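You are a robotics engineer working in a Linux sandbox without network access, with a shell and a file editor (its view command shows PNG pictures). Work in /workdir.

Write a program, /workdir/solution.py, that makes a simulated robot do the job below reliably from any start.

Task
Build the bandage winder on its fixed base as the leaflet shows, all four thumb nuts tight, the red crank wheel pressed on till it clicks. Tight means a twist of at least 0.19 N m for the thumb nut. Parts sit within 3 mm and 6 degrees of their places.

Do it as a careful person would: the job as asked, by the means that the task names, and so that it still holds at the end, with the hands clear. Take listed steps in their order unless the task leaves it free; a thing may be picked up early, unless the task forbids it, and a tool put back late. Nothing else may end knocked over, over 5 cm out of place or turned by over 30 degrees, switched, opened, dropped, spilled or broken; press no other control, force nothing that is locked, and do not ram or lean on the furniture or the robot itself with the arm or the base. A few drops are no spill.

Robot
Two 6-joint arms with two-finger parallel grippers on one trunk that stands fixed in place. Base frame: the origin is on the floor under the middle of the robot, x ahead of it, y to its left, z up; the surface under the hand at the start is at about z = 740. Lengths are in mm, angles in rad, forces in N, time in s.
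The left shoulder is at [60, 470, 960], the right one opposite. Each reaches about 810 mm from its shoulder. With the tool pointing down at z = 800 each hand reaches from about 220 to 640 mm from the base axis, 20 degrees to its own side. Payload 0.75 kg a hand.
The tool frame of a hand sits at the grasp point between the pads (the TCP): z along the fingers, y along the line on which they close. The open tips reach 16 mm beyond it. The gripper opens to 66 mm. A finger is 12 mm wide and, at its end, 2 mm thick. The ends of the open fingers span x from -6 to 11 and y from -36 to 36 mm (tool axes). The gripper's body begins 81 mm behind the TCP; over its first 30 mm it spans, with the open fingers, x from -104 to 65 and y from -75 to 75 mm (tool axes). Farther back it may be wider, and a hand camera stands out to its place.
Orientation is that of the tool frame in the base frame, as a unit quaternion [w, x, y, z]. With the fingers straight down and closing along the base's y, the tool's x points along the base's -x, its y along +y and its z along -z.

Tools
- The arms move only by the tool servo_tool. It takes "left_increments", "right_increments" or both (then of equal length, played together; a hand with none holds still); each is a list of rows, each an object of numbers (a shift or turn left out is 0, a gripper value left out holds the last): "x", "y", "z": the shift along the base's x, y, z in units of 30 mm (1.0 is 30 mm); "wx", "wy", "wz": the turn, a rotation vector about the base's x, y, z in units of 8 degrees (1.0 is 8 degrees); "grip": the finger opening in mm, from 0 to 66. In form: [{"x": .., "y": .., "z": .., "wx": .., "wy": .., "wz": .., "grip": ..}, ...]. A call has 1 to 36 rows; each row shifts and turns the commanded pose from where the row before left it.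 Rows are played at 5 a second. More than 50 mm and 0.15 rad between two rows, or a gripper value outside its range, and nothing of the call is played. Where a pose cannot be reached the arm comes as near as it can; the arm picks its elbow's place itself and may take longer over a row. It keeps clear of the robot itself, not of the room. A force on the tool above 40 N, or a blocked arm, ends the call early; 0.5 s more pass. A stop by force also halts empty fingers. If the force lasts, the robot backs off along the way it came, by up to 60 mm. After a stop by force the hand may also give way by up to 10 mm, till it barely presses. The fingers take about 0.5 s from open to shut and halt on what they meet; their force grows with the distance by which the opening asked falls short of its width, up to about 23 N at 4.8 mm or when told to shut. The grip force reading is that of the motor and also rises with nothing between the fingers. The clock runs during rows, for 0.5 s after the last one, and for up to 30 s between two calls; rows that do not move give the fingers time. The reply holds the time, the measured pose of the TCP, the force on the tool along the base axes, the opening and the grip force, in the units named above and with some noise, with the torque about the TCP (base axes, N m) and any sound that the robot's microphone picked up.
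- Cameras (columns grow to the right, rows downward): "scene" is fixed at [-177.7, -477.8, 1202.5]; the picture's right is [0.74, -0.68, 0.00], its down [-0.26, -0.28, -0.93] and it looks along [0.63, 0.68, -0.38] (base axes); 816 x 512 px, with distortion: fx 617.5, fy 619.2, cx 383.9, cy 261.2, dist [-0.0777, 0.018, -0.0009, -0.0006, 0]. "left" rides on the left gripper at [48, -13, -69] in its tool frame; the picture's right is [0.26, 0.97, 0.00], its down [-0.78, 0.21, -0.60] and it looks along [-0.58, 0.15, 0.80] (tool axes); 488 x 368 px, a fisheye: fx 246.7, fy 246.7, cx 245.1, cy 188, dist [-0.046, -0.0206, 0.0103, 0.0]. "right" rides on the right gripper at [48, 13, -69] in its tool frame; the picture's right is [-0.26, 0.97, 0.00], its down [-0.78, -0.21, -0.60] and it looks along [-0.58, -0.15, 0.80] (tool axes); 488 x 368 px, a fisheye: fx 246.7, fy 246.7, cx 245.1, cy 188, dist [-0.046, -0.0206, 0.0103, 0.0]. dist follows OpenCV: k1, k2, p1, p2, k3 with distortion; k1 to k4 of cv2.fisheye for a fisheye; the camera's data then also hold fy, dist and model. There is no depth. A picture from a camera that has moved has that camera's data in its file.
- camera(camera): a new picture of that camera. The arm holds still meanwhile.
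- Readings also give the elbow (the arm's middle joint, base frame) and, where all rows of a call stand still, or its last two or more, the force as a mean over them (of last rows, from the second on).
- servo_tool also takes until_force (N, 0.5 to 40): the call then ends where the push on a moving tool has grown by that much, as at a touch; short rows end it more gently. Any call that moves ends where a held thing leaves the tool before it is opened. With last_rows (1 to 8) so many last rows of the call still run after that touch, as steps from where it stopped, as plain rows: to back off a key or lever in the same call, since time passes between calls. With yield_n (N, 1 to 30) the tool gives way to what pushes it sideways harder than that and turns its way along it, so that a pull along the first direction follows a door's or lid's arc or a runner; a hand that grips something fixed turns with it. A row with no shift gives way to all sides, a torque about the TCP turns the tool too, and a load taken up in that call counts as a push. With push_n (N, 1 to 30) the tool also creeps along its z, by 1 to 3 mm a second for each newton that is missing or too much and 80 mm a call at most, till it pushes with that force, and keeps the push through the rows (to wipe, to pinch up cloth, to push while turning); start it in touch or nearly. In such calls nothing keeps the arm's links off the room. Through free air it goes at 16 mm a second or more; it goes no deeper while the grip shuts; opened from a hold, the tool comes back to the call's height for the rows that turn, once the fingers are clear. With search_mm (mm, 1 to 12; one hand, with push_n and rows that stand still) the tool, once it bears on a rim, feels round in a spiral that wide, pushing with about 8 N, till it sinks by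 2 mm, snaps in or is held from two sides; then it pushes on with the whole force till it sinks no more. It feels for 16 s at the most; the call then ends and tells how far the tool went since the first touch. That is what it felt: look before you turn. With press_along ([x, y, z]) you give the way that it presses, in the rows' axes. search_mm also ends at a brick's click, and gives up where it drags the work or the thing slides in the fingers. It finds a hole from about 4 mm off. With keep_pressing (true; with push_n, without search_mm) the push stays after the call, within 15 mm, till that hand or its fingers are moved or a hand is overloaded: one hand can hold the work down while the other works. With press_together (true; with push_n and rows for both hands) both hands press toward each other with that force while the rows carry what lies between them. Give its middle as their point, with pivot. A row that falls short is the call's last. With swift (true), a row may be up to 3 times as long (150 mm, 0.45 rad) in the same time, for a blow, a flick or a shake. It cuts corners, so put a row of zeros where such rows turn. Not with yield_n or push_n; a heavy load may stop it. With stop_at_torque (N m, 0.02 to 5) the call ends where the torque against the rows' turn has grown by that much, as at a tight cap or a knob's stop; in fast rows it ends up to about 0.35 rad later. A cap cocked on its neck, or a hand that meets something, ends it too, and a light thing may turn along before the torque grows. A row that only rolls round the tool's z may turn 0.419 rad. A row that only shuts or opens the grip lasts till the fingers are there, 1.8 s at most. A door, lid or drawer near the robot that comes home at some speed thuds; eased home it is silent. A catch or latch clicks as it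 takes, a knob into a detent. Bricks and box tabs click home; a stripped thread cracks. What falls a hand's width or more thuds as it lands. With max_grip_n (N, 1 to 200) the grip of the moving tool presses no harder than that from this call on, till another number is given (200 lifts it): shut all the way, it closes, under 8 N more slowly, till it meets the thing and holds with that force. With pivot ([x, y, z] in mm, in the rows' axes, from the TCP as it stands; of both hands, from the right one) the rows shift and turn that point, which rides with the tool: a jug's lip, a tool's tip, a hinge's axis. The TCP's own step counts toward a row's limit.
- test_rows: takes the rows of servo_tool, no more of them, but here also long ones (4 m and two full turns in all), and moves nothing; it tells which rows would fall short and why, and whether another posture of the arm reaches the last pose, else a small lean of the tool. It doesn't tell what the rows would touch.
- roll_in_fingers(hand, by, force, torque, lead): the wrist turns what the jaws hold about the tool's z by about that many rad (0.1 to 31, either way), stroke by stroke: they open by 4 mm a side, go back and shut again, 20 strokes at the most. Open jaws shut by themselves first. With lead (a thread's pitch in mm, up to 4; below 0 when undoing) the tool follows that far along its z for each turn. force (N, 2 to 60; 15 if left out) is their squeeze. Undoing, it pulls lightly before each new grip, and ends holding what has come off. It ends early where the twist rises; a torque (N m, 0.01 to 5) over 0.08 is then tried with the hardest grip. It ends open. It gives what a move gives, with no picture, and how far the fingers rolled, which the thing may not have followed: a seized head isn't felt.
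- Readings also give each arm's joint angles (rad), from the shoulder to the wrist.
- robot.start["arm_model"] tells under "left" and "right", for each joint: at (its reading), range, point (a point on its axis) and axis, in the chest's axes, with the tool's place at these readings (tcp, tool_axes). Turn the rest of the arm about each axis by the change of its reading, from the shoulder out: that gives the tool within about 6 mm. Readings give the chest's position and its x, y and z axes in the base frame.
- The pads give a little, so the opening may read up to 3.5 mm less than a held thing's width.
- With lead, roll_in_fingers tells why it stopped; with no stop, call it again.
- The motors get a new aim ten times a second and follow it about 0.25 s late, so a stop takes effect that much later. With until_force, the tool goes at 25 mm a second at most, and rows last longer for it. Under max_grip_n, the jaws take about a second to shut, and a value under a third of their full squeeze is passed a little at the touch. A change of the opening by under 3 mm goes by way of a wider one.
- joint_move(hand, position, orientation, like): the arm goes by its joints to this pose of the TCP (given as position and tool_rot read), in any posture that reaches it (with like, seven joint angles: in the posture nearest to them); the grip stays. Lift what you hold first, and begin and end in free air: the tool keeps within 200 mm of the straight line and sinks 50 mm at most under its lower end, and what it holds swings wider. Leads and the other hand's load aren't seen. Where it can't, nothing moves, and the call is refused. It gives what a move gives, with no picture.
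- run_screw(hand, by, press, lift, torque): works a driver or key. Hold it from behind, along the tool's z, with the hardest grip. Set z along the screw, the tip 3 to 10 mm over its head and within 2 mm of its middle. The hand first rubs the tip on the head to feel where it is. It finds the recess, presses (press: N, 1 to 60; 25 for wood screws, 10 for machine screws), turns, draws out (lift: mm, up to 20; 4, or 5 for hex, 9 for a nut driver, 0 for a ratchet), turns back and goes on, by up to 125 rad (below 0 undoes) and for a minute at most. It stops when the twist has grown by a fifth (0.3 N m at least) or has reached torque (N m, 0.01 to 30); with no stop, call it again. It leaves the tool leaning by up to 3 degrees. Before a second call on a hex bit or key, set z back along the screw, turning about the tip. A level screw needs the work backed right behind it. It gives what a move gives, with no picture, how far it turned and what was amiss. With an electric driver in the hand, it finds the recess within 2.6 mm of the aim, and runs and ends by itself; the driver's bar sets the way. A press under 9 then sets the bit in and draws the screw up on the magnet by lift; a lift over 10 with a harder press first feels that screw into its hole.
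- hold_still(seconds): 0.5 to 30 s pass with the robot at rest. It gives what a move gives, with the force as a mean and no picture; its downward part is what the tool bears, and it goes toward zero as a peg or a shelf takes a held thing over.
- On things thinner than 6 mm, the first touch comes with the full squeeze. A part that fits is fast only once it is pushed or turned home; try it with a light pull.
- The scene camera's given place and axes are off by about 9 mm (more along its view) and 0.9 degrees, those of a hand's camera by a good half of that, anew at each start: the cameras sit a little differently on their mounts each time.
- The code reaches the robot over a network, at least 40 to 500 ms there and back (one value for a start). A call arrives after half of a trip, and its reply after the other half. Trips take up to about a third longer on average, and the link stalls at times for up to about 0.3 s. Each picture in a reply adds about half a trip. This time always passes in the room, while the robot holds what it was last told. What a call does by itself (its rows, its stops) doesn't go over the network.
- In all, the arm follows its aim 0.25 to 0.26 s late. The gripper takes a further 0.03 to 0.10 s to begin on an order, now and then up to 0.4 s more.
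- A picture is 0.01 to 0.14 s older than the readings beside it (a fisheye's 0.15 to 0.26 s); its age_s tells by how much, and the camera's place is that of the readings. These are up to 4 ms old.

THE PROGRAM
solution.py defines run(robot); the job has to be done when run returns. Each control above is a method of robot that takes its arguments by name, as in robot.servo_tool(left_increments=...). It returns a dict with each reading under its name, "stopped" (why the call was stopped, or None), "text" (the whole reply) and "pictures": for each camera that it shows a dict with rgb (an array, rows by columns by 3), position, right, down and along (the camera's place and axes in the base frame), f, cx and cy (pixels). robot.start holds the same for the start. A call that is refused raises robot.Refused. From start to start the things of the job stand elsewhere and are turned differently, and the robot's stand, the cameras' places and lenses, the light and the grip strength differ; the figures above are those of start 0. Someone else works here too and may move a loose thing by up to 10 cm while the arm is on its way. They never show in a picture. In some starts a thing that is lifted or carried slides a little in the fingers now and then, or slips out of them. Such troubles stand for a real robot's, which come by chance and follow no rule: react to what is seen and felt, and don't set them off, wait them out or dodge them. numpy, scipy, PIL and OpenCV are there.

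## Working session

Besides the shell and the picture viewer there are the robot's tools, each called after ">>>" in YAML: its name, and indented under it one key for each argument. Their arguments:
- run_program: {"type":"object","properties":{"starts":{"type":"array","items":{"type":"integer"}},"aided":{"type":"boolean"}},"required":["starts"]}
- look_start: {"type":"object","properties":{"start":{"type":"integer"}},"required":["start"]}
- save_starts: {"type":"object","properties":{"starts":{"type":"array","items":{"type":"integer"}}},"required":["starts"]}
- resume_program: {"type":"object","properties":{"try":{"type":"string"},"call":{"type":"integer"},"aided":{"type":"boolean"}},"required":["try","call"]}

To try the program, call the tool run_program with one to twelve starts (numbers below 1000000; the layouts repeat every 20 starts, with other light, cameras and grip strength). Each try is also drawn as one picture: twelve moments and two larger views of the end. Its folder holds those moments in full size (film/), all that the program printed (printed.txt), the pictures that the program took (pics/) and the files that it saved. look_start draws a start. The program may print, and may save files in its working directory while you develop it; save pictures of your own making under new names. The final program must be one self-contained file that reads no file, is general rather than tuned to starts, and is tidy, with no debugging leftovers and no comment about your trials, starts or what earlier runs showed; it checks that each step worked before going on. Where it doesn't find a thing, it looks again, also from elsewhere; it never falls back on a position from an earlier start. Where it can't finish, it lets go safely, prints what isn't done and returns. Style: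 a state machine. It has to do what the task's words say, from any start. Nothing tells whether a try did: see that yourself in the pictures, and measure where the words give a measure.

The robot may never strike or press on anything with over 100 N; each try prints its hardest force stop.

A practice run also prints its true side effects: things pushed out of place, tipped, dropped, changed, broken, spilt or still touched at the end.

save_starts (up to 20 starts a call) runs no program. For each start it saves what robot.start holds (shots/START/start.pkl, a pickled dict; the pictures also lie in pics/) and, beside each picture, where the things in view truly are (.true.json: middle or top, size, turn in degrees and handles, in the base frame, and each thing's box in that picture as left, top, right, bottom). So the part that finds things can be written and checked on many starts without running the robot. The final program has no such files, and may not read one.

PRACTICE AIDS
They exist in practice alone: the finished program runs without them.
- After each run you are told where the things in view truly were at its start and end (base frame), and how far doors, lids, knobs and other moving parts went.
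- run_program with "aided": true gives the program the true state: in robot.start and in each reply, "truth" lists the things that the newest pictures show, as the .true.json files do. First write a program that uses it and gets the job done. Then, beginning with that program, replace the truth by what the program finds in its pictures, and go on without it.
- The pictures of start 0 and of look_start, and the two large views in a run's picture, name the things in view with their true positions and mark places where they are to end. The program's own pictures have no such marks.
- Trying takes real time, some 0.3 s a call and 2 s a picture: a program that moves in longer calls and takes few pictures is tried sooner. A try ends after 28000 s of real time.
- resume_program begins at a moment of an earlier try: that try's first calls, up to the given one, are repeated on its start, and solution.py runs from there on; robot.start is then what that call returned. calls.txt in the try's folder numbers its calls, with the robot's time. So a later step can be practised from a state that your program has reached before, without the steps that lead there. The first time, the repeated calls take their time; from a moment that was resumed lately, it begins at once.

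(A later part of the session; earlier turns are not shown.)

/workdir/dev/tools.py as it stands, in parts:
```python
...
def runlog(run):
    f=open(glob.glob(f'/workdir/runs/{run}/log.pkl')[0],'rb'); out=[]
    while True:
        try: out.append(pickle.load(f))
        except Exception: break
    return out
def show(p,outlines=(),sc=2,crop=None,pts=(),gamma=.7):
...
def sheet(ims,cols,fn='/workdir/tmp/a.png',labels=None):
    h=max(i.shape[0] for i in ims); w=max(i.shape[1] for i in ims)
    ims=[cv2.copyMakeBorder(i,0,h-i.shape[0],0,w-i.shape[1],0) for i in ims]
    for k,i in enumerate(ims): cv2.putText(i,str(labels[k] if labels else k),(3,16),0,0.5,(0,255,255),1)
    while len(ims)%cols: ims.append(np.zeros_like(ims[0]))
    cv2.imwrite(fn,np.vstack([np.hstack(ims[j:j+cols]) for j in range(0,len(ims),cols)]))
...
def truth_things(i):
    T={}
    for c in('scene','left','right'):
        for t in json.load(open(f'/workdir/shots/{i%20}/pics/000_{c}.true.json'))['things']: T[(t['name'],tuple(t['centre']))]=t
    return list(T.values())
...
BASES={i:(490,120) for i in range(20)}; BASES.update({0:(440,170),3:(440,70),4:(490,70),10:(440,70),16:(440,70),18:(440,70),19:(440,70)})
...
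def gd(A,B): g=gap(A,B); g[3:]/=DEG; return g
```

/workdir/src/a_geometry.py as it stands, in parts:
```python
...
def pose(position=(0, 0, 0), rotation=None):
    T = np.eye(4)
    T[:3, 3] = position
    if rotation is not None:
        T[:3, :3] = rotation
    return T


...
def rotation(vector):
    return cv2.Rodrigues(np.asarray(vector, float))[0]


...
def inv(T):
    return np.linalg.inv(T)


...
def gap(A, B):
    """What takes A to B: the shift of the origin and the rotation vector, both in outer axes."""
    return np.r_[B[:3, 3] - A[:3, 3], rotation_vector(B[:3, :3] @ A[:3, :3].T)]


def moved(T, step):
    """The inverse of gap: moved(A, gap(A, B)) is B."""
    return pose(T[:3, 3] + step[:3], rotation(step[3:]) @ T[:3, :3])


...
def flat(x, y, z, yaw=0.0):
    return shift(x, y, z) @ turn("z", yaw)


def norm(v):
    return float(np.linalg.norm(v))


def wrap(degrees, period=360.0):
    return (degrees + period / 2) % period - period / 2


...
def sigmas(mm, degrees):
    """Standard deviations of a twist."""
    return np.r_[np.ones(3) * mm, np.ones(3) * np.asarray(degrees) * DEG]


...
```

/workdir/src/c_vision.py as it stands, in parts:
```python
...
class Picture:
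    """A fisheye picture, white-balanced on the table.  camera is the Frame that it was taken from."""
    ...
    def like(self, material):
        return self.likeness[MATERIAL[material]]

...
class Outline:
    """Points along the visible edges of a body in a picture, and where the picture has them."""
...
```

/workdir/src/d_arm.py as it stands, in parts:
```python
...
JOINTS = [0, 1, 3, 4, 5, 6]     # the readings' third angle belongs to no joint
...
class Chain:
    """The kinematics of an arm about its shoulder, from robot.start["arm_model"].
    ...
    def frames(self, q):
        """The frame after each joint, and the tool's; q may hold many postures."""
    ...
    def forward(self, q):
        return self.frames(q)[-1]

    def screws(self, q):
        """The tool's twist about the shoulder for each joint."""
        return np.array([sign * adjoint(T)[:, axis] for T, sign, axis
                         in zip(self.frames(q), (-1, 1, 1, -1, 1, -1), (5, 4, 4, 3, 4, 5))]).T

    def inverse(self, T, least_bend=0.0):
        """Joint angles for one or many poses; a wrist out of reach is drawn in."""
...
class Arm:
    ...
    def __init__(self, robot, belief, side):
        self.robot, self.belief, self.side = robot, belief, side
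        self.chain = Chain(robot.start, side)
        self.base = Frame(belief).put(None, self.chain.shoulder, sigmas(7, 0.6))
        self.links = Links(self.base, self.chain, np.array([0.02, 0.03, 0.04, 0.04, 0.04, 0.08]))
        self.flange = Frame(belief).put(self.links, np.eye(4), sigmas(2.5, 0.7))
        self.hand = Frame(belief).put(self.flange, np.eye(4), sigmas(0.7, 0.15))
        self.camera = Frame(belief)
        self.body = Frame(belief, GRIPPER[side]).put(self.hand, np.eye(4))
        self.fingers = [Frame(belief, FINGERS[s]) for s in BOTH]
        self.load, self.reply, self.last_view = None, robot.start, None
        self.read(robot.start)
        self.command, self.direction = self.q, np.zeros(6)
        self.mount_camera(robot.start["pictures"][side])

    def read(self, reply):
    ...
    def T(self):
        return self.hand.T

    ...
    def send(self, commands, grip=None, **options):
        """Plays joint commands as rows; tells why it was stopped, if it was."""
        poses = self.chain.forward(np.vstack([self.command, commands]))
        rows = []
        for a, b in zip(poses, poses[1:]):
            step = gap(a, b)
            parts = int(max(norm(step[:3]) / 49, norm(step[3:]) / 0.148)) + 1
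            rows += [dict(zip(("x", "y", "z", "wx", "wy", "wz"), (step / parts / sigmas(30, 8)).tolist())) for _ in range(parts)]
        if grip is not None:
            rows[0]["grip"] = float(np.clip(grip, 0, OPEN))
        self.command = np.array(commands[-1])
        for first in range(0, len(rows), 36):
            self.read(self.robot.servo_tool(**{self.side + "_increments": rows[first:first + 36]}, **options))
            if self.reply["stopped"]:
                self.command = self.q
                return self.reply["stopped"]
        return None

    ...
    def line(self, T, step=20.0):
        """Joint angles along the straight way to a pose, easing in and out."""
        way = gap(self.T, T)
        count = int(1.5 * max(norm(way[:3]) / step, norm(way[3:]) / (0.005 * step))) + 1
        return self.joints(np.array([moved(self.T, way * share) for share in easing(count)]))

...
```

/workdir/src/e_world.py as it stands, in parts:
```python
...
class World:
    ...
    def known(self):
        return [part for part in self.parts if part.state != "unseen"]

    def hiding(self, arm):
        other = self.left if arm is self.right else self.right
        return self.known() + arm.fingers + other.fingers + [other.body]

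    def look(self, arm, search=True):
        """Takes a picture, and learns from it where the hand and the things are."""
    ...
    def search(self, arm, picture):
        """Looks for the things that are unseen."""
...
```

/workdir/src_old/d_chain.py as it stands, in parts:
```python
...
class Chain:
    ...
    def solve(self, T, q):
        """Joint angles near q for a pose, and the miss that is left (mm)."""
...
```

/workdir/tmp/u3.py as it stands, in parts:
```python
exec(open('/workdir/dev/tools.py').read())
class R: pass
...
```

```bash
cd /workdir && cat runs/007_start[0-3]/notes.txt | head -50; cat > tmp/u4.py <<'E'
exec(open('/workdir/dev/tools.py').read())
def replay(i,run='007',verbose=False):
    log=runlog(f'{run}_start{i}')
    class R:
        start=log[0][2]
        def camera(s,camera): return s.now
    r=R(); w=World(r); ims=[]; t0=time.time(); hist=[]
    for n,k,o in log[1:]:
        if n=='servo_tool':
            for a in w.arms: a.read(o)
        else:
            r.now=o; a=w.left if k['camera']=='left' else w.right
            f=w.look(a); p=Picture(o['pictures'][a.side],a.camera)
            hist.append(f"{len(w.known())}/{f.shares.get(w.plate,0):.2f}")
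            if verbose: ims.append(show(p,[Outline(p,b,w.hiding(a)).search(2) for b in w.known()],sc=1,crop=(0,0,488,300)))
    tr=[x for x in map(truth_pose,truth_things(i)) if x]+[('plate',flat(*BASES[i],758))]
    G=flat(*BASES[i],758)@inv(w.plate.T); out=[]
    for p in w.parts:
        if p.state=='unseen': out.append('NO '+p.kind); continue
        c=[gd(T,G@p.T) for k,T in tr if k==p.kind]
        if not c: continue
        g=min(c,key=lambda g:norm(g[:3])); g[5]=0 if p.kind in('nut','wheel') else wrap(g[5],180) if p.kind in('bar','roller','bearing','rack') else g[5]
        if norm(g[:2])>2.5 or abs(g[5])>2: out.append(f'{p.kind}{g[[0,1,5]].round(1)}')
    print(i,round(time.time()-t0),'s',' '.join(hist),gd(np.eye(4),G)[5].round(1),out)
    if verbose: sheet(ims,3)
    return w
if __name__=='__main__':
    if sys.argv[1]=='v': VERBOSE=True; replay(int(sys.argv[2]),*sys.argv[3:],verbose=True)
    else:
        for i in sys.argv[2:]: replay(int(i),sys.argv[1])
E
python tmp/u4.py v 0
```

```text
[1] right go [ 13.21 -14.58 -27.35 -18.96  29.    17.81] [  0.1  -1.1 -11.1]
[2] left go [-2.25  4.82 11.96  7.79 -4.85 -0.95] [ 2.1 -0.8  5.4]
[4] left go [  3.03 -19.48  -6.95 -13.12  16.07   5.13] [ 0.7 -1.9 -7.2]
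[6] left go [ 1.2  18.89  1.5   8.93 -4.02 -2.2 ] [0.  2.1 9.1]
[8] left go [-5.27  7.72 -2.13  8.5  -0.61 -7.74] [-1.1 -0.8  3.4]
[10] left go [ 10.14   0.44 -21.7  -27.22  27.44   6.73] [-1.1 -0.2 -6.2]
[12] left go [ -8.77 -12.07 -18.54  15.11  16.46  -4.92] [-0.4  1.4 -7.9]
[13] right go [  1.66   3.2   43.4    1.65 -23.86   1.99] [ 1.7  4.  14.6]
[15] right go [-10.35  12.41 -35.48  17.58  29.78 -11.82] [-1.1 -3.6 -5. ]
[17] right go [ 10.93   5.71  11.72 -18.87  -5.49  10.39] [-0.4  3.   7.1]
[19] right go [ -5.94   1.25 -12.35   7.    13.01  -5.14] [-0.2 -1.7 -3.1]
[21] right go [ -9.92 -27.22 -13.56   9.76  22.59 -12.79] [  1.1  -0.6 -11.9]
[23] right go [ -6.79  15.27   9.89   3.17 -11.8  -14.6 ] [ 2.74 -1.23  9.4 ]
[28] settle False 5 [-2.16 -0.53 -1.5  -0.25  0.76  0.11]
[29] down [ 5.14  0.77  3.   -0.07 -0.87  0.11]
[30] right go [ 11.87  11.    -5.09 -20.27  -9.13  26.08] [-3.31  0.81  4.1 ]
[35] settle False 5 [ 0.79 -1.59 -0.5  -0.24 -0.03 -0.1 ]
[36] down [ 0.49  1.21 -0.4  -0.01  0.23 -0.18]
[37] right go [  4.03  13.45 -14.45  -7.85   3.     2.98] [-2.46 -1.44  2.4 ]
[42] settle False 5 [ 2.04 -0.04 -0.5  -0.06 -0.2  -0.27]
[43] down [ 1.94  0.96  0.    0.22 -0.37  0.09]
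[1] right go [ 16.31 -16.75 -17.18 -17.11  21.71  20.77] [ 0.8  0.2 -8.5]
[2] left go [-8.99  9.26  3.92 13.71  7.14 -8.95] [ 1.3 -2.1  4.8]
[4] left go [  7.98 -18.44  -6.09 -13.43   7.91   8.24] [-0.3 -0.3 -6.7]
[6] left go [ 0.18 14.89  6.27  2.3  -2.    1.59] [1.5 0.3 8.9]
[8] left go [ -3.95   5.27  -1.83  19.08   0.2  -14.87] [0.4 1.5 2.1]
[10] left go [  9.19   3.88 -18.38 -29.69  26.6   12.41] [-1.4 -1.3 -3.8]
[12] left go [ -9.65 -17.82 -20.13  14.14  19.96  -9.57] [ 0.1  0.9 -9.5]
[13] right go [-1.16 20.7   5.35  4.39 -3.84  1.67] [-0.2  0.2 12.2]
[15] right go [-11.82   5.53 -18.67  21.28  22.58 -24.2 ] [ 0.5 -1.  -3.1]
[17] right go [ 10.36  15.49 -13.4  -21.79  13.31  23.28] [-1.1  1.3  4.9]
[19] right go [-1.41 -3.21 -1.84  0.99  4.37 -5.37] [ 0.5 -0.3 -2. ]
[21] right go [ -9.61 -15.96 -15.75  12.16  20.4  -15.3 ] [-0.2 -0.8 -9.2]
[23] right go [-0.43  7.77 12.43  4.85 -8.27 -4.46] [2.14 1.97 6.8 ]
[28] settle False 5 [-0.76  0.77 -0.8   0.04  0.18  0.11]
[29] down [ 1.24 -1.23 -1.   -0.14 -0.    0.11]
[30] right go [  9.89   6.31  -4.82 -22.18  -5.75  25.7 ] [-2.21  0.11  2.  ]
[35] settle False 5 [ 0.09 -1.49 -0.5  -0.25  0.33 -0.22]
[36] down [ 1.49  1.41 -2.5  -0.17  0.11  0.14]
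[37] right go [  2.28  11.52 -10.79  -7.87   5.75   7.1 ] [-0.76 -1.14  2.5 ]
[42] settle False 5 [ 0.64 -0.14  0.1   0.12  0.07 -0.03]
[43] down [ 0.84  0.96 -2.3  -0.24  0.11 -0.16]
[1] right go [ 18.86 -23.18 -10.22 -15.2   21.83  19.06] [ 2.4  1.7 -7.7]
[2] left go [-4.14  5.84  5.41  7.75  0.72 -5.16] [ 1.1 -1.   3.9]
[4] left go [ 13.15 -17.74  -2.55  -8.79   4.17  11.88] [ 0.6  1.8 -5.5]
[6] left go [-3.41 16.53  1.83 10.59  1.87 -5.58] [1.  0.1 8.4]
[8] left go [-4.    2.87  5.08 13.43 -9.91 -5.88] [-0.5  0.7  2.8]
[10] left go [  5.14   4.95 -20.71 -23.76  30.09   2.94] [-1.8 -1.7 -4. ]
[12] left go [ -8.99 -19.28 -16.84  14.1   18.1   -4.93] [ 0.6  0.9 -8.8]
[13] right go [ 1.34 27.82 -0.88 -0.55 -0.86  4.25] [-0.9 -0.2 14. ]
identify plate [0.82, 0.29, 0.62, 0.28] [436. 184.] 0.97 0.88
identify bar [0.28] [416. 387.] 1.0 0.83
identify bar [0.16] [420. 362.] 1.0 0.73
identify bar [0.18] [414. 415.] 1.0 0.78
identify bar [0.18] [420. 334.] 0.86 0.72
identify bearing [0.31, 0.3, 0.4, 0.62, 0.57, 0.24] [466. 539.] 1.0 0.72
identify rack [0.21] [493. 394.] 1.0 0.4
identify rack [0.2] [355. 379.] 0.98 0.36
identify bar [0.5] [426. 381.] 1.0 0.87
identify bar [0.4] [426. 409.] 1.0 0.79
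identify bar [0.38] [429. 357.] 1.0 0.75
identify bar [0.32] [422. 436.] 1.0 0.63
identify wheel [0.48, 0.48, 0.48, 0.53, 0.53, 0.53] [290. 438.] 1.0 0.68
identify bearing [0.36, 0.39, 0.24, 0.67, 0.73, 0.2] [639. 322.] 1.0 0.74
identify nut [0.91] [540. -16.] 1.0 0.78
identify nut [0.94] [508.  32.] 1.0 0.73
identify rack [0.26] [362. 110.] 0.79 0.51
identify rack [0.29] [374. -30.] 0.9 0.42
identify cheek [0.88, 0.59] [594. 136.] 0.98 0.64
identify bar [0.77] [370.  39.] 1.0 0.68
identify bar [0.48] [394.  42.] 0.97 0.64
identify bar [0.38] [342.  36.] 0.98 0.59
identify bar [0.32] [424. 383.] 0.98 0.63
identify rack [0.1] [488. -82.] 0.98 0.38
identify rack [0.22] [ 432. -209.] 1.0 0.29
identify cheek [0.54, 0.32] [415. -39.] 1.0 0.56
identify bar [0.96] [ 464. -148.] 1.0 0.7
identify nut [0.94] [ 502. -224.] 1.0 0.72
identify nut [0.88] [ 382. -240.] 1.0 0.81
0 28 s 2/0.00 3/0.76 4/0.63 6/0.78 8/0.76 12/0.86 12/0.78 12/0.87 12/0.00 12/0.00 0.4 ['NO rack', 'NO roller', 'NO roller', 'NO roller', 'bearing[-0.   3.  -0.4]', 'NO spindle']
```

```bash
cd /workdir && cat > tmp/u5.py <<'E'
exec(open('/workdir/dev/tools.py').read())
def rd(o,h):
    w,x,y,z=o[h+'_tool_rot']; return pose(o[h+'_position'],Rotation.from_quat([x,y,z,w]).as_matrix())
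D=[]
for i in range(10):
    log=runlog(f'007_start{i}'); s=log[0][2]
    for h in('left','right'):
        ch=Chain(s,h); S=inv(ch.shoulder); C=S@rd(s,h); R=[]; q0=ch.inverse(C); d=np.zeros(6); last=q0
        for j,(n,k,o) in enumerate(log[1:]):
            if n!='servo_tool': continue
            q=ch.inverse(S@rd(o,h))
            if h+'_increments' in k:
                for r in k[h+'_increments']:
                    C=moved(C,np.array([r[a] for a in('x','y','z','wx','wy','wz')])*sigmas(30,8)); qc=ch.inverse(C)
                    d=np.where(np.abs(qc-last)>1e-4,np.sign(qc-last),d); last=qc
                R.append(dict(C=C,q=q,d=d,n=j+1,rows=len(k[h+'_increments']),later=None))
            elif R and R[-1]['later'] is None: R[-1]['later']=q
        D.append((i,h,ch,q0,R))
pickle.dump([(i,h,q0,R) for i,h,ch,q0,R in D],open('tmp/u5.pkl','wb'))
for i,h,ch,q0,R in D[:4]:
    print(i,h)
    for r in R: print(r['n'],r['rows'],r['q'],((ch.inverse(r['C'])-r['q'])*1000).round(0),r['d'].astype(int),'' if r['later'] is None else ((r['later']-r['q'])*1000).round(0))
E
python tmp/u5.py
```

```text
0 left
2 10 [0.64 0.17 1.64 0.01 1.34 0.21] [ 5. 14. -5. -5.  2. -2.] [ 1  1  1  1 -1 -1] 
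4 11 [ 0.27 -0.25  2.16 -0.01  1.23  0.44] [  3.  -4.  -0.  -1. -10.   7.] [-1 -1  1 -1 -1  1] 
6 11 [ 0.12  0.24  1.64 -0.03  1.01  0.14] [  1.  13. -21. -11.   2.   3.] [-1  1 -1 -1 -1 -1] 
8 12 [ 0.5   0.57  1.13  0.04  1.28 -0.2 ] [  7.   7. -21.  -7.   7.   3.] [ 1  1 -1  1  1 -1] 
10 13 [ 0.95  0.25  1.56 -0.03  1.34  0.77] [  2. -23.  -3.   2.   6.   8.] [ 1 -1  1 -1  1  1] 
12 17 [ 0.25 -0.54  2.24  0.02  1.42  0.25] [  4. -10.  12.  -3.  -5.   7.] [-1 -1  1  1  1 -1] [-2. -1.  3.  1.  1. -0.]
0 right
1 20 [-0.34 -0.52  2.22 -0.02  1.43 -0.33] [-10.  -4.  34.  16. -32. -15.] [ 1 -1  1 -1 -1  1] [ 1. -3.  5.  1. -3. -1.]
13 19 [-0.89  0.57  1.04  0.    1.55 -0.28] [-10.  25. -28.  21.   8.  -8.] [-1  1 -1  1  1  1] 
15 12 [-0.99  0.3   1.49  0.02  1.36 -1.17] [ -2. -17.  10.  -0.  -7.  -8.] [-1 -1  1 -1 -1 -1] 
17 11 [-0.69  0.65  1.    0.02  1.3  -0.17] [ -7.  14. -14.  24.  -5. -12.] [ 1  1 -1  1 -1  1] 
19 11 [-0.4   0.32  1.48  0.09  1.15 -0.43] [ -5. -25.  10.  22. -10. -22.] [ 1 -1  1  1 -1 -1] 
21 11 [-0.58 -0.17  2.06  0.01  1.23 -0.76] [ -7.   5.  16.   7. -16. -14.] [-1 -1  1 -1  1 -1] 
23 10 [-0.51  0.38  1.62  0.01  1.15 -1.16] [  9.  31. -27.  -2.   7.   6.] [ 1  1 -1 -1 -1 -1] 
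24 2 [-0.5   0.37  1.59  0.01  1.18 -1.15] [  8. -14.  -9.  -5.  -5.  12.] [ 1 -1 -1 -1  1  1] 
25 2 [-0.5   0.36  1.61  0.    1.16 -1.14] [  2. -12.   1.  -2.  -7.   4.] [-1 -1  1 -1 -1  1] 
26 2 [-0.5   0.37  1.61  0.01  1.16 -1.14] [  1.  25. -14.  -2.  -0.  -0.] [-1  1 -1  1  1 -1] 
27 2 [-0.5   0.36  1.61  0.01  1.16 -1.15] [  0.  -9. -14.  -7.  -2.   0.] [-1 -1 -1 -1  1 -1] 
28 2 [-0.5   0.36  1.61  0.01  1.15 -1.15] [  0.  33. -15.  -4.   3.   3.] [-1  1 -1  1 -1 -1] 
29 7 [-0.5   0.46  1.7  -0.    1.   -1.14] [  1.  35. -17.  -1.   5.   4.] [-1  1  1 -1 -1  1] 
30 13 [-0.69  0.46  1.52  0.19  0.9  -0.64] [ -9. -14. -24.  22.  10. -16.] [-1 -1 -1  1 -1  1] 
31 2 [-0.71  0.45  1.51  0.21  0.92 -0.66] [ -8. -20.  -3.  20.   8. -22.] [-1 -1  1  1  1 -1] 
32 2 [-0.7   0.44  1.52  0.21  0.92 -0.66] [ -3. -17.  -4.  17.  -3. -20.] [ 1 -1  1 -1 -1 -1] 
33 2 [-0.7   0.44  1.52  0.21  0.9  -0.66] [ -8.  23. -20.  22.   6. -22.] [-1  1 -1  1 -1  1] 
34 2 [-0.71  0.44  1.52  0.21  0.92 -0.67] [ -4.  25. -20.  14.   4. -17.] [-1  1 -1 -1  1 -1] 
35 2 [-0.71  0.44  1.52  0.21  0.91 -0.66] [ -0.  25. -19.  18.  -1. -13.] [ 1  1  1 -1 -1  1] 
36 7 [-0.7   0.53  1.6   0.25  0.75 -0.71] [ -1.  30. -15.  23.   8. -23.] [ 1  1  1  1 -1 -1] 
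37 9 [-0.69  0.52  1.36 -0.01  1.26 -0.25] [ -5. -22. -13.  19.   3. -11.] [ 1 -1 -1 -1  1  1] 
38 2 [-0.7   0.51  1.37  0.    1.26 -0.26] [ -9. -26.   8.  21.  -9. -11.] [-1 -1  1  1 -1 -1] 
39 2 [-0.69  0.51  1.37 -0.    1.26 -0.25] [ -5. -28.  13.  19. -11. -13.] [ 1 -1  1 -1 -1  1] 
40 2 [-0.69  0.51  1.38 -0.    1.26 -0.26] [-13. -24.   9.  28. -11. -18.] [-1 -1  1  1 -1 -1] 
41 2 [-0.7   0.51  1.38  0.01  1.25 -0.26] [-13.  17.  -9.  21.  -4. -11.] [-1  1 -1  1 -1  1] 
42 2 [-0.7   0.51  1.38 -0.    1.26 -0.25] [-11.  21. -15.  18.   1. -15.] [-1  1 -1 -1  1  1] 
43 7 [-0.7   0.59  1.45 -0.    1.1  -0.26] [ -7.  23.  -3.  27. -11. -23.] [ 1  1  1  1 -1 -1] 
1 left
2 10 [0.63 0.17 1.63 0.01 1.35 0.2 ] [  6.  10.   3. -11. -10.   6.] [-1  1  1  1 -1 -1] 
4 11 [ 0.27 -0.25  2.16 -0.01  1.22  0.45] [  9. -10.   6.  -9. -10.  19.] [-1 -1  1 -1 -1  1] 
6 11 [ 0.12  0.24  1.65 -0.03  1.02  0.14] [  5.  10. -15. -14.  -6.   9.] [-1  1 -1 -1 -1 -1] 
8 12 [ 0.51  0.57  1.13  0.05  1.28 -0.21] [  8.   8. -15. -17.  -3.  14.] [ 1  1 -1  1  1 -1] 
10 13 [ 0.95  0.25  1.56 -0.03  1.34  0.77] [  3. -21.  -8.  -5.   9.  12.] [ 1 -1  1 -1  1  1] 
12 17 [ 0.25 -0.54  2.24  0.01  1.43  0.25] [11. -3. 11. -8. -9. 19.] [-1 -1  1  1  1 -1] [-4.  0.  2.  3.  2. -3.]
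1 right
1 18 [-0.34 -0.52  2.23 -0.02  1.42 -0.33] [-13.  -2.  24.  15. -25. -18.] [ 1 -1  1 -1 -1  1] [ 0. -1.  2.  0. -1. -2.]
13 19 [-0.9   0.59  1.01  0.    1.57 -0.28] [-7. 13. -8. 16.  0. -7.] [-1  1 -1  1  1  1] 
15 12 [-0.99  0.29  1.51  0.02  1.35 -1.18] [  2. -22.  10.  -7.  -8.   5.] [-1 -1  1 -1 -1 -1] 
17 11 [-0.69  0.66  0.97  0.02  1.32 -0.16] [ -2.   7.  -1.  17. -12. -11.] [ 1  1 -1  1 -1  1] 
19 11 [-0.4   0.32  1.49  0.09  1.15 -0.43] [ -4. -25.   6.  21.  -7. -18.] [ 1 -1  1  1 -1 -1] 
21 11 [-0.58 -0.16  2.06  0.01  1.23 -0.76] [ -6.  -8.  15.   4. -11.  -8.] [-1 -1  1 -1  1 -1] 
23 10 [-0.5   0.37  1.62  0.01  1.15 -1.15] [  3.  25. -22.  -3.   1.  -1.] [ 1  1 -1 -1 -1 -1] 
24 2 [-0.5   0.37  1.6   0.01  1.17 -1.15] [  2. -20. -12.  -7.  -0.   5.] [ 1 -1 -1 -1  1  1] 
25 2 [-0.5   0.36  1.61  0.01  1.16 -1.15] [  3. -18.   3.  -8.  -5.   5.] [ 1 -1  1 -1 -1  1] 
26 2 [-0.5   0.37  1.62  0.01  1.16 -1.15] [ 4. 20. -3. -8.  2.  4.] [ 1  1  1 -1  1  1] 
27 2 [-0.5   0.37  1.61  0.    1.16 -1.15] [  3.  21. -17.  -5.   2.  -0.] [ 1  1 -1 -1  1 -1] 
28 2 [-0.5   0.37  1.61  0.01  1.16 -1.15] [  2.  23. -16.  -5.   2.   7.] [ 1  1 -1  1  1  1] 
29 7 [-0.51  0.46  1.69  0.01  1.   -1.15] [ 1. 25. -5. -8. -4. 12.] [-1  1  1 -1 -1  1] 
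30 13 [-0.69  0.45  1.52  0.19  0.91 -0.64] [ -6. -16. -17.  13.   4.  -6.] [-1 -1 -1  1 -1  1] 
31 2 [-0.7   0.45  1.52  0.2   0.91 -0.65] [ -9. -20.  -6.  21.  12. -25.] [-1 -1  1  1  1 -1] 
32 2 [-0.71  0.45  1.52  0.21  0.92 -0.67] [ -7. -22. -18.  17.   6. -18.] [-1 -1 -1  1  1 -1] 
33 2 [-0.7   0.44  1.52  0.21  0.91 -0.66] [ -2. -22.  -1.  14.   1. -13.] [ 1 -1  1 -1 -1  1] 
34 2 [-0.7   0.44  1.52  0.21  0.92 -0.66] [ -8. -21.  -3.  15.   5. -15.] [-1 -1  1  1  1  1] 
35 2 [-0.71  0.44  1.52  0.21  0.91 -0.66] [ -6.  17. -19.   8.   7. -18.] [-1  1 -1 -1 -1 -1] 
36 7 [-0.7   0.52  1.6   0.24  0.76 -0.71] [ -3.  26. -14.  15.   9. -18.] [ 1  1  1  1 -1 -1] 
37 9 [-0.69  0.52  1.36 -0.01  1.26 -0.25] [ -4. -22. -19.  13.   5. -14.] [ 1 -1 -1 -1  1  1] 
38 2 [-0.7   0.51  1.37  0.    1.26 -0.27] [ -7. -23.   1.  18.  -2.  -9.] [-1 -1  1  1 -1 -1] 
39 2 [-0.69  0.51  1.38  0.    1.25 -0.25] [ -2. -24.   0.  11.  -1.  -4.] [ 1 -1  1 -1 -1  1] 
40 2 [-0.7   0.51  1.37 -0.    1.27 -0.25] [ -8. -22.  -9.  11.  -6. -10.] [-1  1 -1 -1  1 -1] 
41 2 [-0.7   0.51  1.38 -0.    1.25 -0.25] [ -8. -22.   3.  13.  -6. -11.] [-1 -1  1 -1 -1 -1] 
42 2 [-0.7   0.51  1.38  0.    1.25 -0.26] [ -6.  15. -13.  14.   0.  -8.] [-1  1 -1  1  1  1] 
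43 7 [-0.69  0.58  1.46 -0.    1.09 -0.25] [ -4.  23.  -5.  12.  -3. -12.] [ 1  1  1 -1 -1 -1] 
```

View /workdir/tmp/a.png

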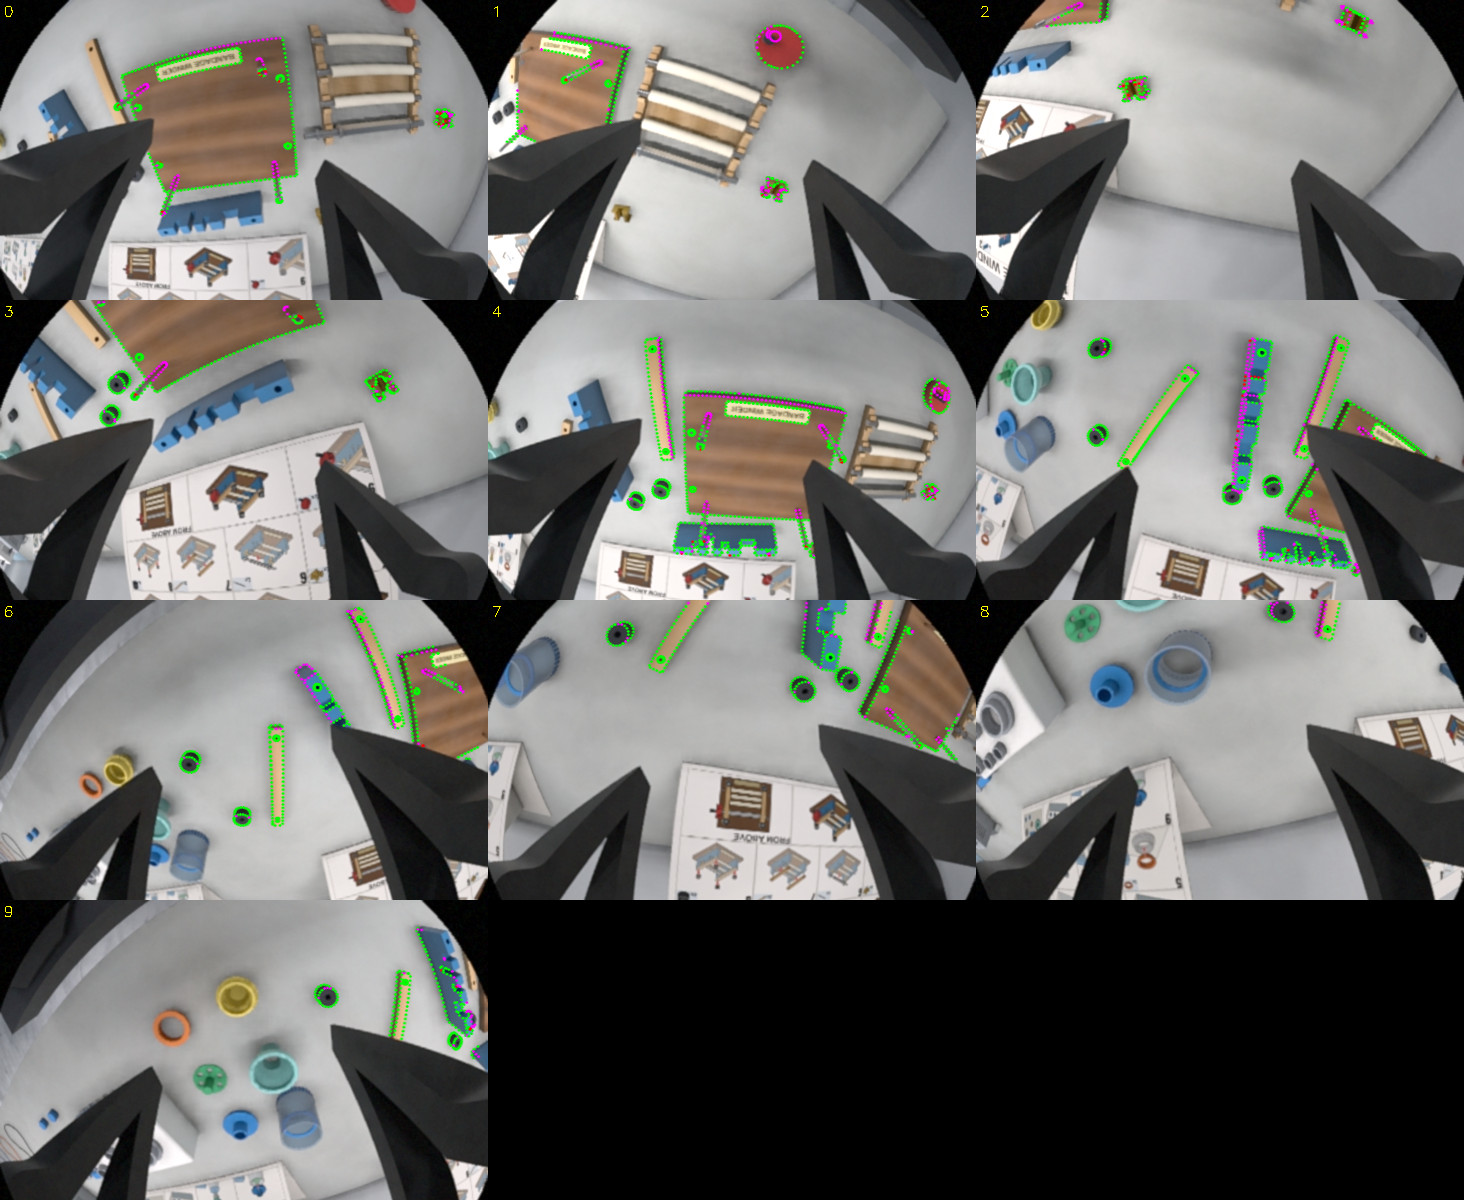

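```bash
cd /workdir && cat > tmp/u6.py <<'E'
exec(open('/workdir/dev/tools.py').read())
from scipy.optimize import least_squares
def rd(o,h):
    w,x,y,z=o[h+'_tool_rot']; return pose(o[h+'_position'],Rotation.from_quat([x,y,z,w]).as_matrix())
def told(o,h): return np.array(o[h+'_joint angles'])[JOINTS]*(1 if h=='left' else np.array([-1,1,1,-1,1,-1]))
runs=[]
for nm in [f'007_start{i}' for i in range(10)]+['006_start7','006_start17']:
    log=runlog(nm)
    if nm[2]=='6': s,l=log[0]; log=[('start',{},s)]+l
    s=log[0][2]
    for h in('left','right'):
        ch=Chain(s,h); S=inv(ch.shoulder); C=S@rd(s,h); R=[]; d=np.zeros(6); last=ch.inverse(C); G=[]
        for j,(n,k,o) in enumerate(log[1:]):
            if n!='servo_tool': continue
            q=told(o,h); G.append(gap(ch.forward(q),S@rd(o,h)))
            if h+'_increments' in k and o.get('tag','kin')in('kin','rand'):
                qq=R[-1]['q'] if R else last
            if h+'_increments' in k:
                for r in k[h+'_increments']:
                    C=moved(C,np.array([r[a] for a in('x','y','z','wx','wy','wz')])*sigmas(30,8)); qc=ch.inverse(C)
                    d=np.where(np.abs(qc-last)>1e-4,np.sign(qc-last),d); last=qc
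                if o.get('tag','kin')in('kin',): R.append(dict(C=C,q=q,d=d*(np.abs(q-qq)>.004),n=j+1,rows=len(k[h+'_increments'])))
        G=np.array(G); G[:,3:]*=1000
        if len(runs)<5: print(nm,h,G.mean(0),G.std(0),ch.shoulder[:3,3],ch.upper,ch.fore,ch.hand,ch.lean,s['chest axes'])
        if R: runs.append((nm,h,ch,told(s,h),S@rd(s,h),R))
def feats(ch,q):
    "gravity torque per unit mass for: elbow, wrist, tcp, tool x arm, tool y arm"
    F=ch.frames(q); sc=ch.screws(q); T=F[-1]; pts=[(F[2][:3,3],2),(F[3][:3,3],3),(T[:3,3],6)]
    out=[]
    for p,n in pts:
        t=-(sc[2]+np.cross(sc[3:].T,p)[:,2]); t[n:]=0; out.append(t/500)
    out.append(-np.cross(sc[3:].T,T[:3,0]*100)[:,2]/500)
    return np.array(out).T
# linear problem: lag(with zero offset) + Jinv*offset = band*d - sag
rowsA=[];rowsB=[];jj=[]; nS=6+6*4; N=nS+6*len(runs); ids=[]
for ri,(nm,h,ch,q0,C0,R) in enumerate(runs):
    for r in [dict(C=C0,q=q0,d=np.zeros(6),start=1)]+R:
        C=r['C']; lag=(ch.inverse(C)-r['q'])*1000
        Jo=np.array([(ch.inverse(pose(C[:3,3]+e[:3],C[:3,:3]@rotation(e[3:]/1000)))-ch.inverse(C))*1000 for e in np.eye(6)*.1]).T*10
        F=feats(ch,r['q'])
        for j in range(6):
            if r['d'][j]==0 and 'start' not in r and j in(1,2): continue
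            a=np.zeros(N); a[j]=r['d'][j]; a[6+4*j:10+4*j]=-F[j]; a[nS+6*ri:nS+6*ri+6]=-Jo[j]
            w=1/np.array([3,5,5,3,3,3])[j]/(3 if 'start' in r else 1); rowsA.append(a*w); rowsB.append(lag[j]*w); jj.append(j); ids.append((ri,'start' in r,r.get('rows',0)))
A=np.array(rowsA);B=np.array(rowsB);jj=np.array(jj); ids=np.array(ids)
x=np.linalg.solve(A.T@A+np.eye(N)/60**2,A.T@B); res=(B-A@x)*np.array([3,5,5,3,3,3])[jj]
print('band',x[:6]); print('sag\n',x[6:nS].reshape(6,4)); print('res',[res[(jj==j)&(ids[:,1]==0)].std().round(1) for j in range(6)],'short',[res[(jj==j)&(ids[:,2]==2)].std().round(1) for j in range(6)],'start',[(3*res[(jj==j)&(ids[:,1]==1)]).std().round(1) for j in range(6)],[(3*res[(jj==j)&(ids[:,1]==1)]).mean().round(1) for j in range(6)])
print(x[nS:].reshape(-1,6)[:8])
E
python tmp/u6.py
```

```text
007_start0 left [ 0.34 -0.17 -0.14 -0.75 -0.83  1.21] [0.23 0.19 0.16 0.91 0.84 1.38] [ 59.9 470.1 960. ] 305.90212487003095 299.90545176771957 199.70483218990972 0.19617350085484797 [[1.0, 0.0004, 0.0], [-0.0004, 1.0, 0.0], [0.0, 0.0, 1.0]]
007_start0 right [ 0.24 -0.14  0.08  0.09 -0.71 -0.52] [0.26 0.29 0.3  1.06 1.19 1.11] [  59.9 -469.9  960. ] 305.79504574142464 300.0083332175958 199.71467146907358 0.19593401461133586 [[1.0, 0.0004, 0.0], [-0.0004, 1.0, 0.0], [0.0, 0.0, 1.0]]
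007_start1 left [-0.01 -0.17  0.12 -0.71 -0.01  1.62] [0.2  0.11 0.27 0.69 1.32 0.73] [ 60.  470.1 959.8] 305.83426884507236 300.05524491333256 199.71064067795686 0.19580397389212892 [[1.0, 0.0, 0.0], [0.0, 1.0, 0.0], [0.0, 0.0, 1.0]]
007_start1 right [ 0.06 -0.1   0.2   0.2  -0.92 -0.74] [0.27 0.3  0.31 1.23 1.07 0.86] [  60.  -469.9  959.8] 305.8429989389981 299.9866330355404 199.7263628067161 0.19584054294875547 [[1.0, 0.0, 0.0], [0.0, 1.0, 0.0], [0.0, 0.0, 1.0]]
007_start2 left [-0.03  0.02  0.14  0.15  0.02  1.35] [0.19 0.13 0.19 0.85 1.05 1.33] [ 60.  470.  959.8] 305.8257019937991 299.9830995239565 199.709263680982 0.19601868867312594 [[1.0, 0.0004, 0.0], [-0.0004, 1.0, 0.0], [0.0, 0.0, 1.0]]
band [ 2.55 18.1   6.94  1.45  2.69  3.07]
sag
 [[  0.     0.     0.     0.  ]
 [ 11.76  -8.22  32.05  11.08]
 [  0.    18.58 -13.41  -4.43]
 [  0.     0.    27.2   14.03]
 [  0.     0.    14.53   4.84]
 [  0.     0.    -0.   -51.93]]
res [np.float64(2.7), np.float64(5.7), np.float64(6.1), np.float64(2.9), np.float64(4.6), np.float64(3.9)] short [np.float64(2.9), np.float64(3.3), np.float64(4.5), np.float64(3.0), np.float64(4.1), np.float64(3.9)] start [np.float64(1.1), np.float64(3.0), np.float64(3.8), np.float64(1.4), np.float64(1.7), np.float64(1.5)] [np.float64(0.0), np.float64(4.0), np.float64(1.1), np.float64(0.2), np.float64(-0.2), np.float64(-0.5)]
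[[ -1.61   0.86   4.81   7.22  -9.57   0.96]
 [ -0.66   0.21  12.61 -24.08 -12.48   0.06]
 [ -1.3    1.52   5.23  13.07  -5.64   2.28]
 [  0.03  -0.22  10.69 -18.93 -12.6    0.36]
 [ -0.9   -0.31   4.7   10.69 -12.17   3.13]
 [ -1.43  -1.47   7.88 -18.9   -6.83  -0.23]
 [ -0.13   0.02   6.57  13.86 -12.65   1.4 ]
 [ -0.35  -0.17  10.52 -19.76 -11.74  -0.  ]]
```

```bash
cd /workdir && cat > tmp/u7.py <<'E'
exec(open('/workdir/dev/tools.py').read())
ims=[]
for nm in('006_start7','006_start17'):
    s,log=runlog(nm)[0]; h='left'; ch=Chain(s,h); S=inv(ch.shoulder)
    L=[o for n,k,o in log if o['tag']in('ramp','rand')]; tag=np.array([o['tag'] for o in L])
    Q=np.array([np.array(o[h+'_joint angles'])[JOINTS] for o in L])*1000; C=np.array([ch.inverse(S@o['C'][h]) for o in L])*1000
    for j in range(6):
        im=np.full((400,400,3),255,np.uint8); c=C[:,j]-C[0,j]; lag=C[:,j]-Q[:,j]; lag-=lag.mean(); sc=7 if j==1 else 16
        P=np.c_[200+c*4,200-lag*sc].astype(np.int32); m=tag=='ramp'
        for k in range(-25,26,5): cv2.line(im,(0,200-k*sc),(400,200-k*sc),(220,220,220))
        cv2.polylines(im,[P[m][:22]],False,(0,150,0)); cv2.polylines(im,[P[m][21:66]],False,(0,0,255)); cv2.polylines(im,[P[m][65:]],False,(255,0,0))
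        for i in np.flatnonzero(~m): cv2.circle(im,tuple(int(v) for v in P[i]),2,(255,0,0) if c[i]>c[i-1] else (0,0,255),-1)
        ims.append(im)
sheet(ims,4)
E
python tmp/u7.py
```

```text
(no output)
```

View /workdir/tmp/a.png

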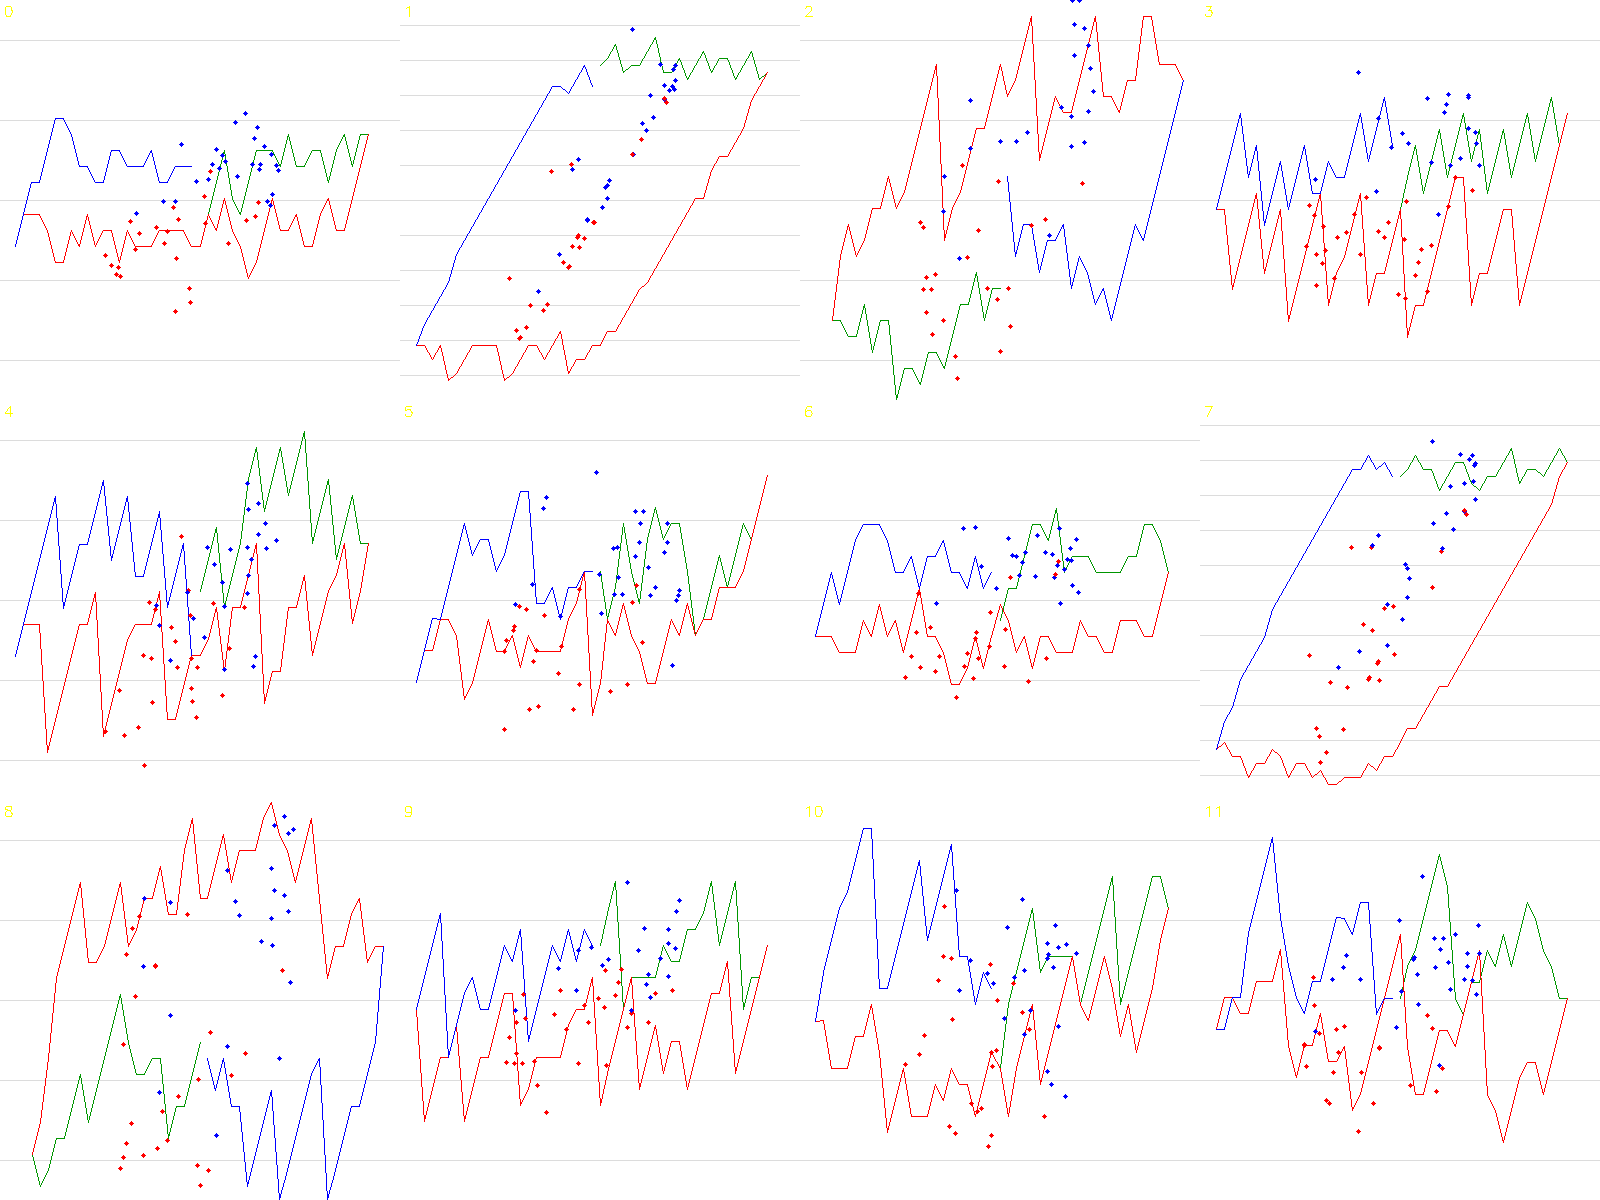

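```bash
cd /workdir && cat > tmp/u8.py <<'E'
exec(open('/workdir/dev/tools.py').read())
ims=[]
for i,j in((0,0),(0,3),(1,2),(2,0),(4,2),(5,1),(7,2),(8,2)):
    log=runlog(f'007_start{i}'); d=[o['pictures']['left'] for n,k,o in log if n=='camera' and k['camera']=='left'][j]
    p=Picture(d,None); a=show(p,sc=1,crop=(0,0,488,270))
    m=np.clip(np.dstack([p.like('blue')+p.like('cream'),p.like('wood')*.7+p.like('cream')+p.like('brass'),p.like('wood')+p.like('cream')+.5*p.like('red')])[:270],0,1)
    ims+=[a,(m*255).astype(np.uint8)]
sheet(ims,4)
print({k:v for k,v in d.items() if k!='rgb'})
E
python tmp/u8.py
```

```text
{'position': array([ 455.2,  406.8, 1005.6]), 'right': array([-0.24,  0.97, -0.07]), 'down': array([0.61, 0.21, 0.77]), 'along': array([ 0.76,  0.15, -0.64]), 'f': 246.7, 'cx': 245.1, 'cy': 188.0, 'fy': 246.7, 'dist': array([-0.05, -0.02,  0.01,  0.  ]), 'model': 'fisheye', 'age_s': 0.198}
```

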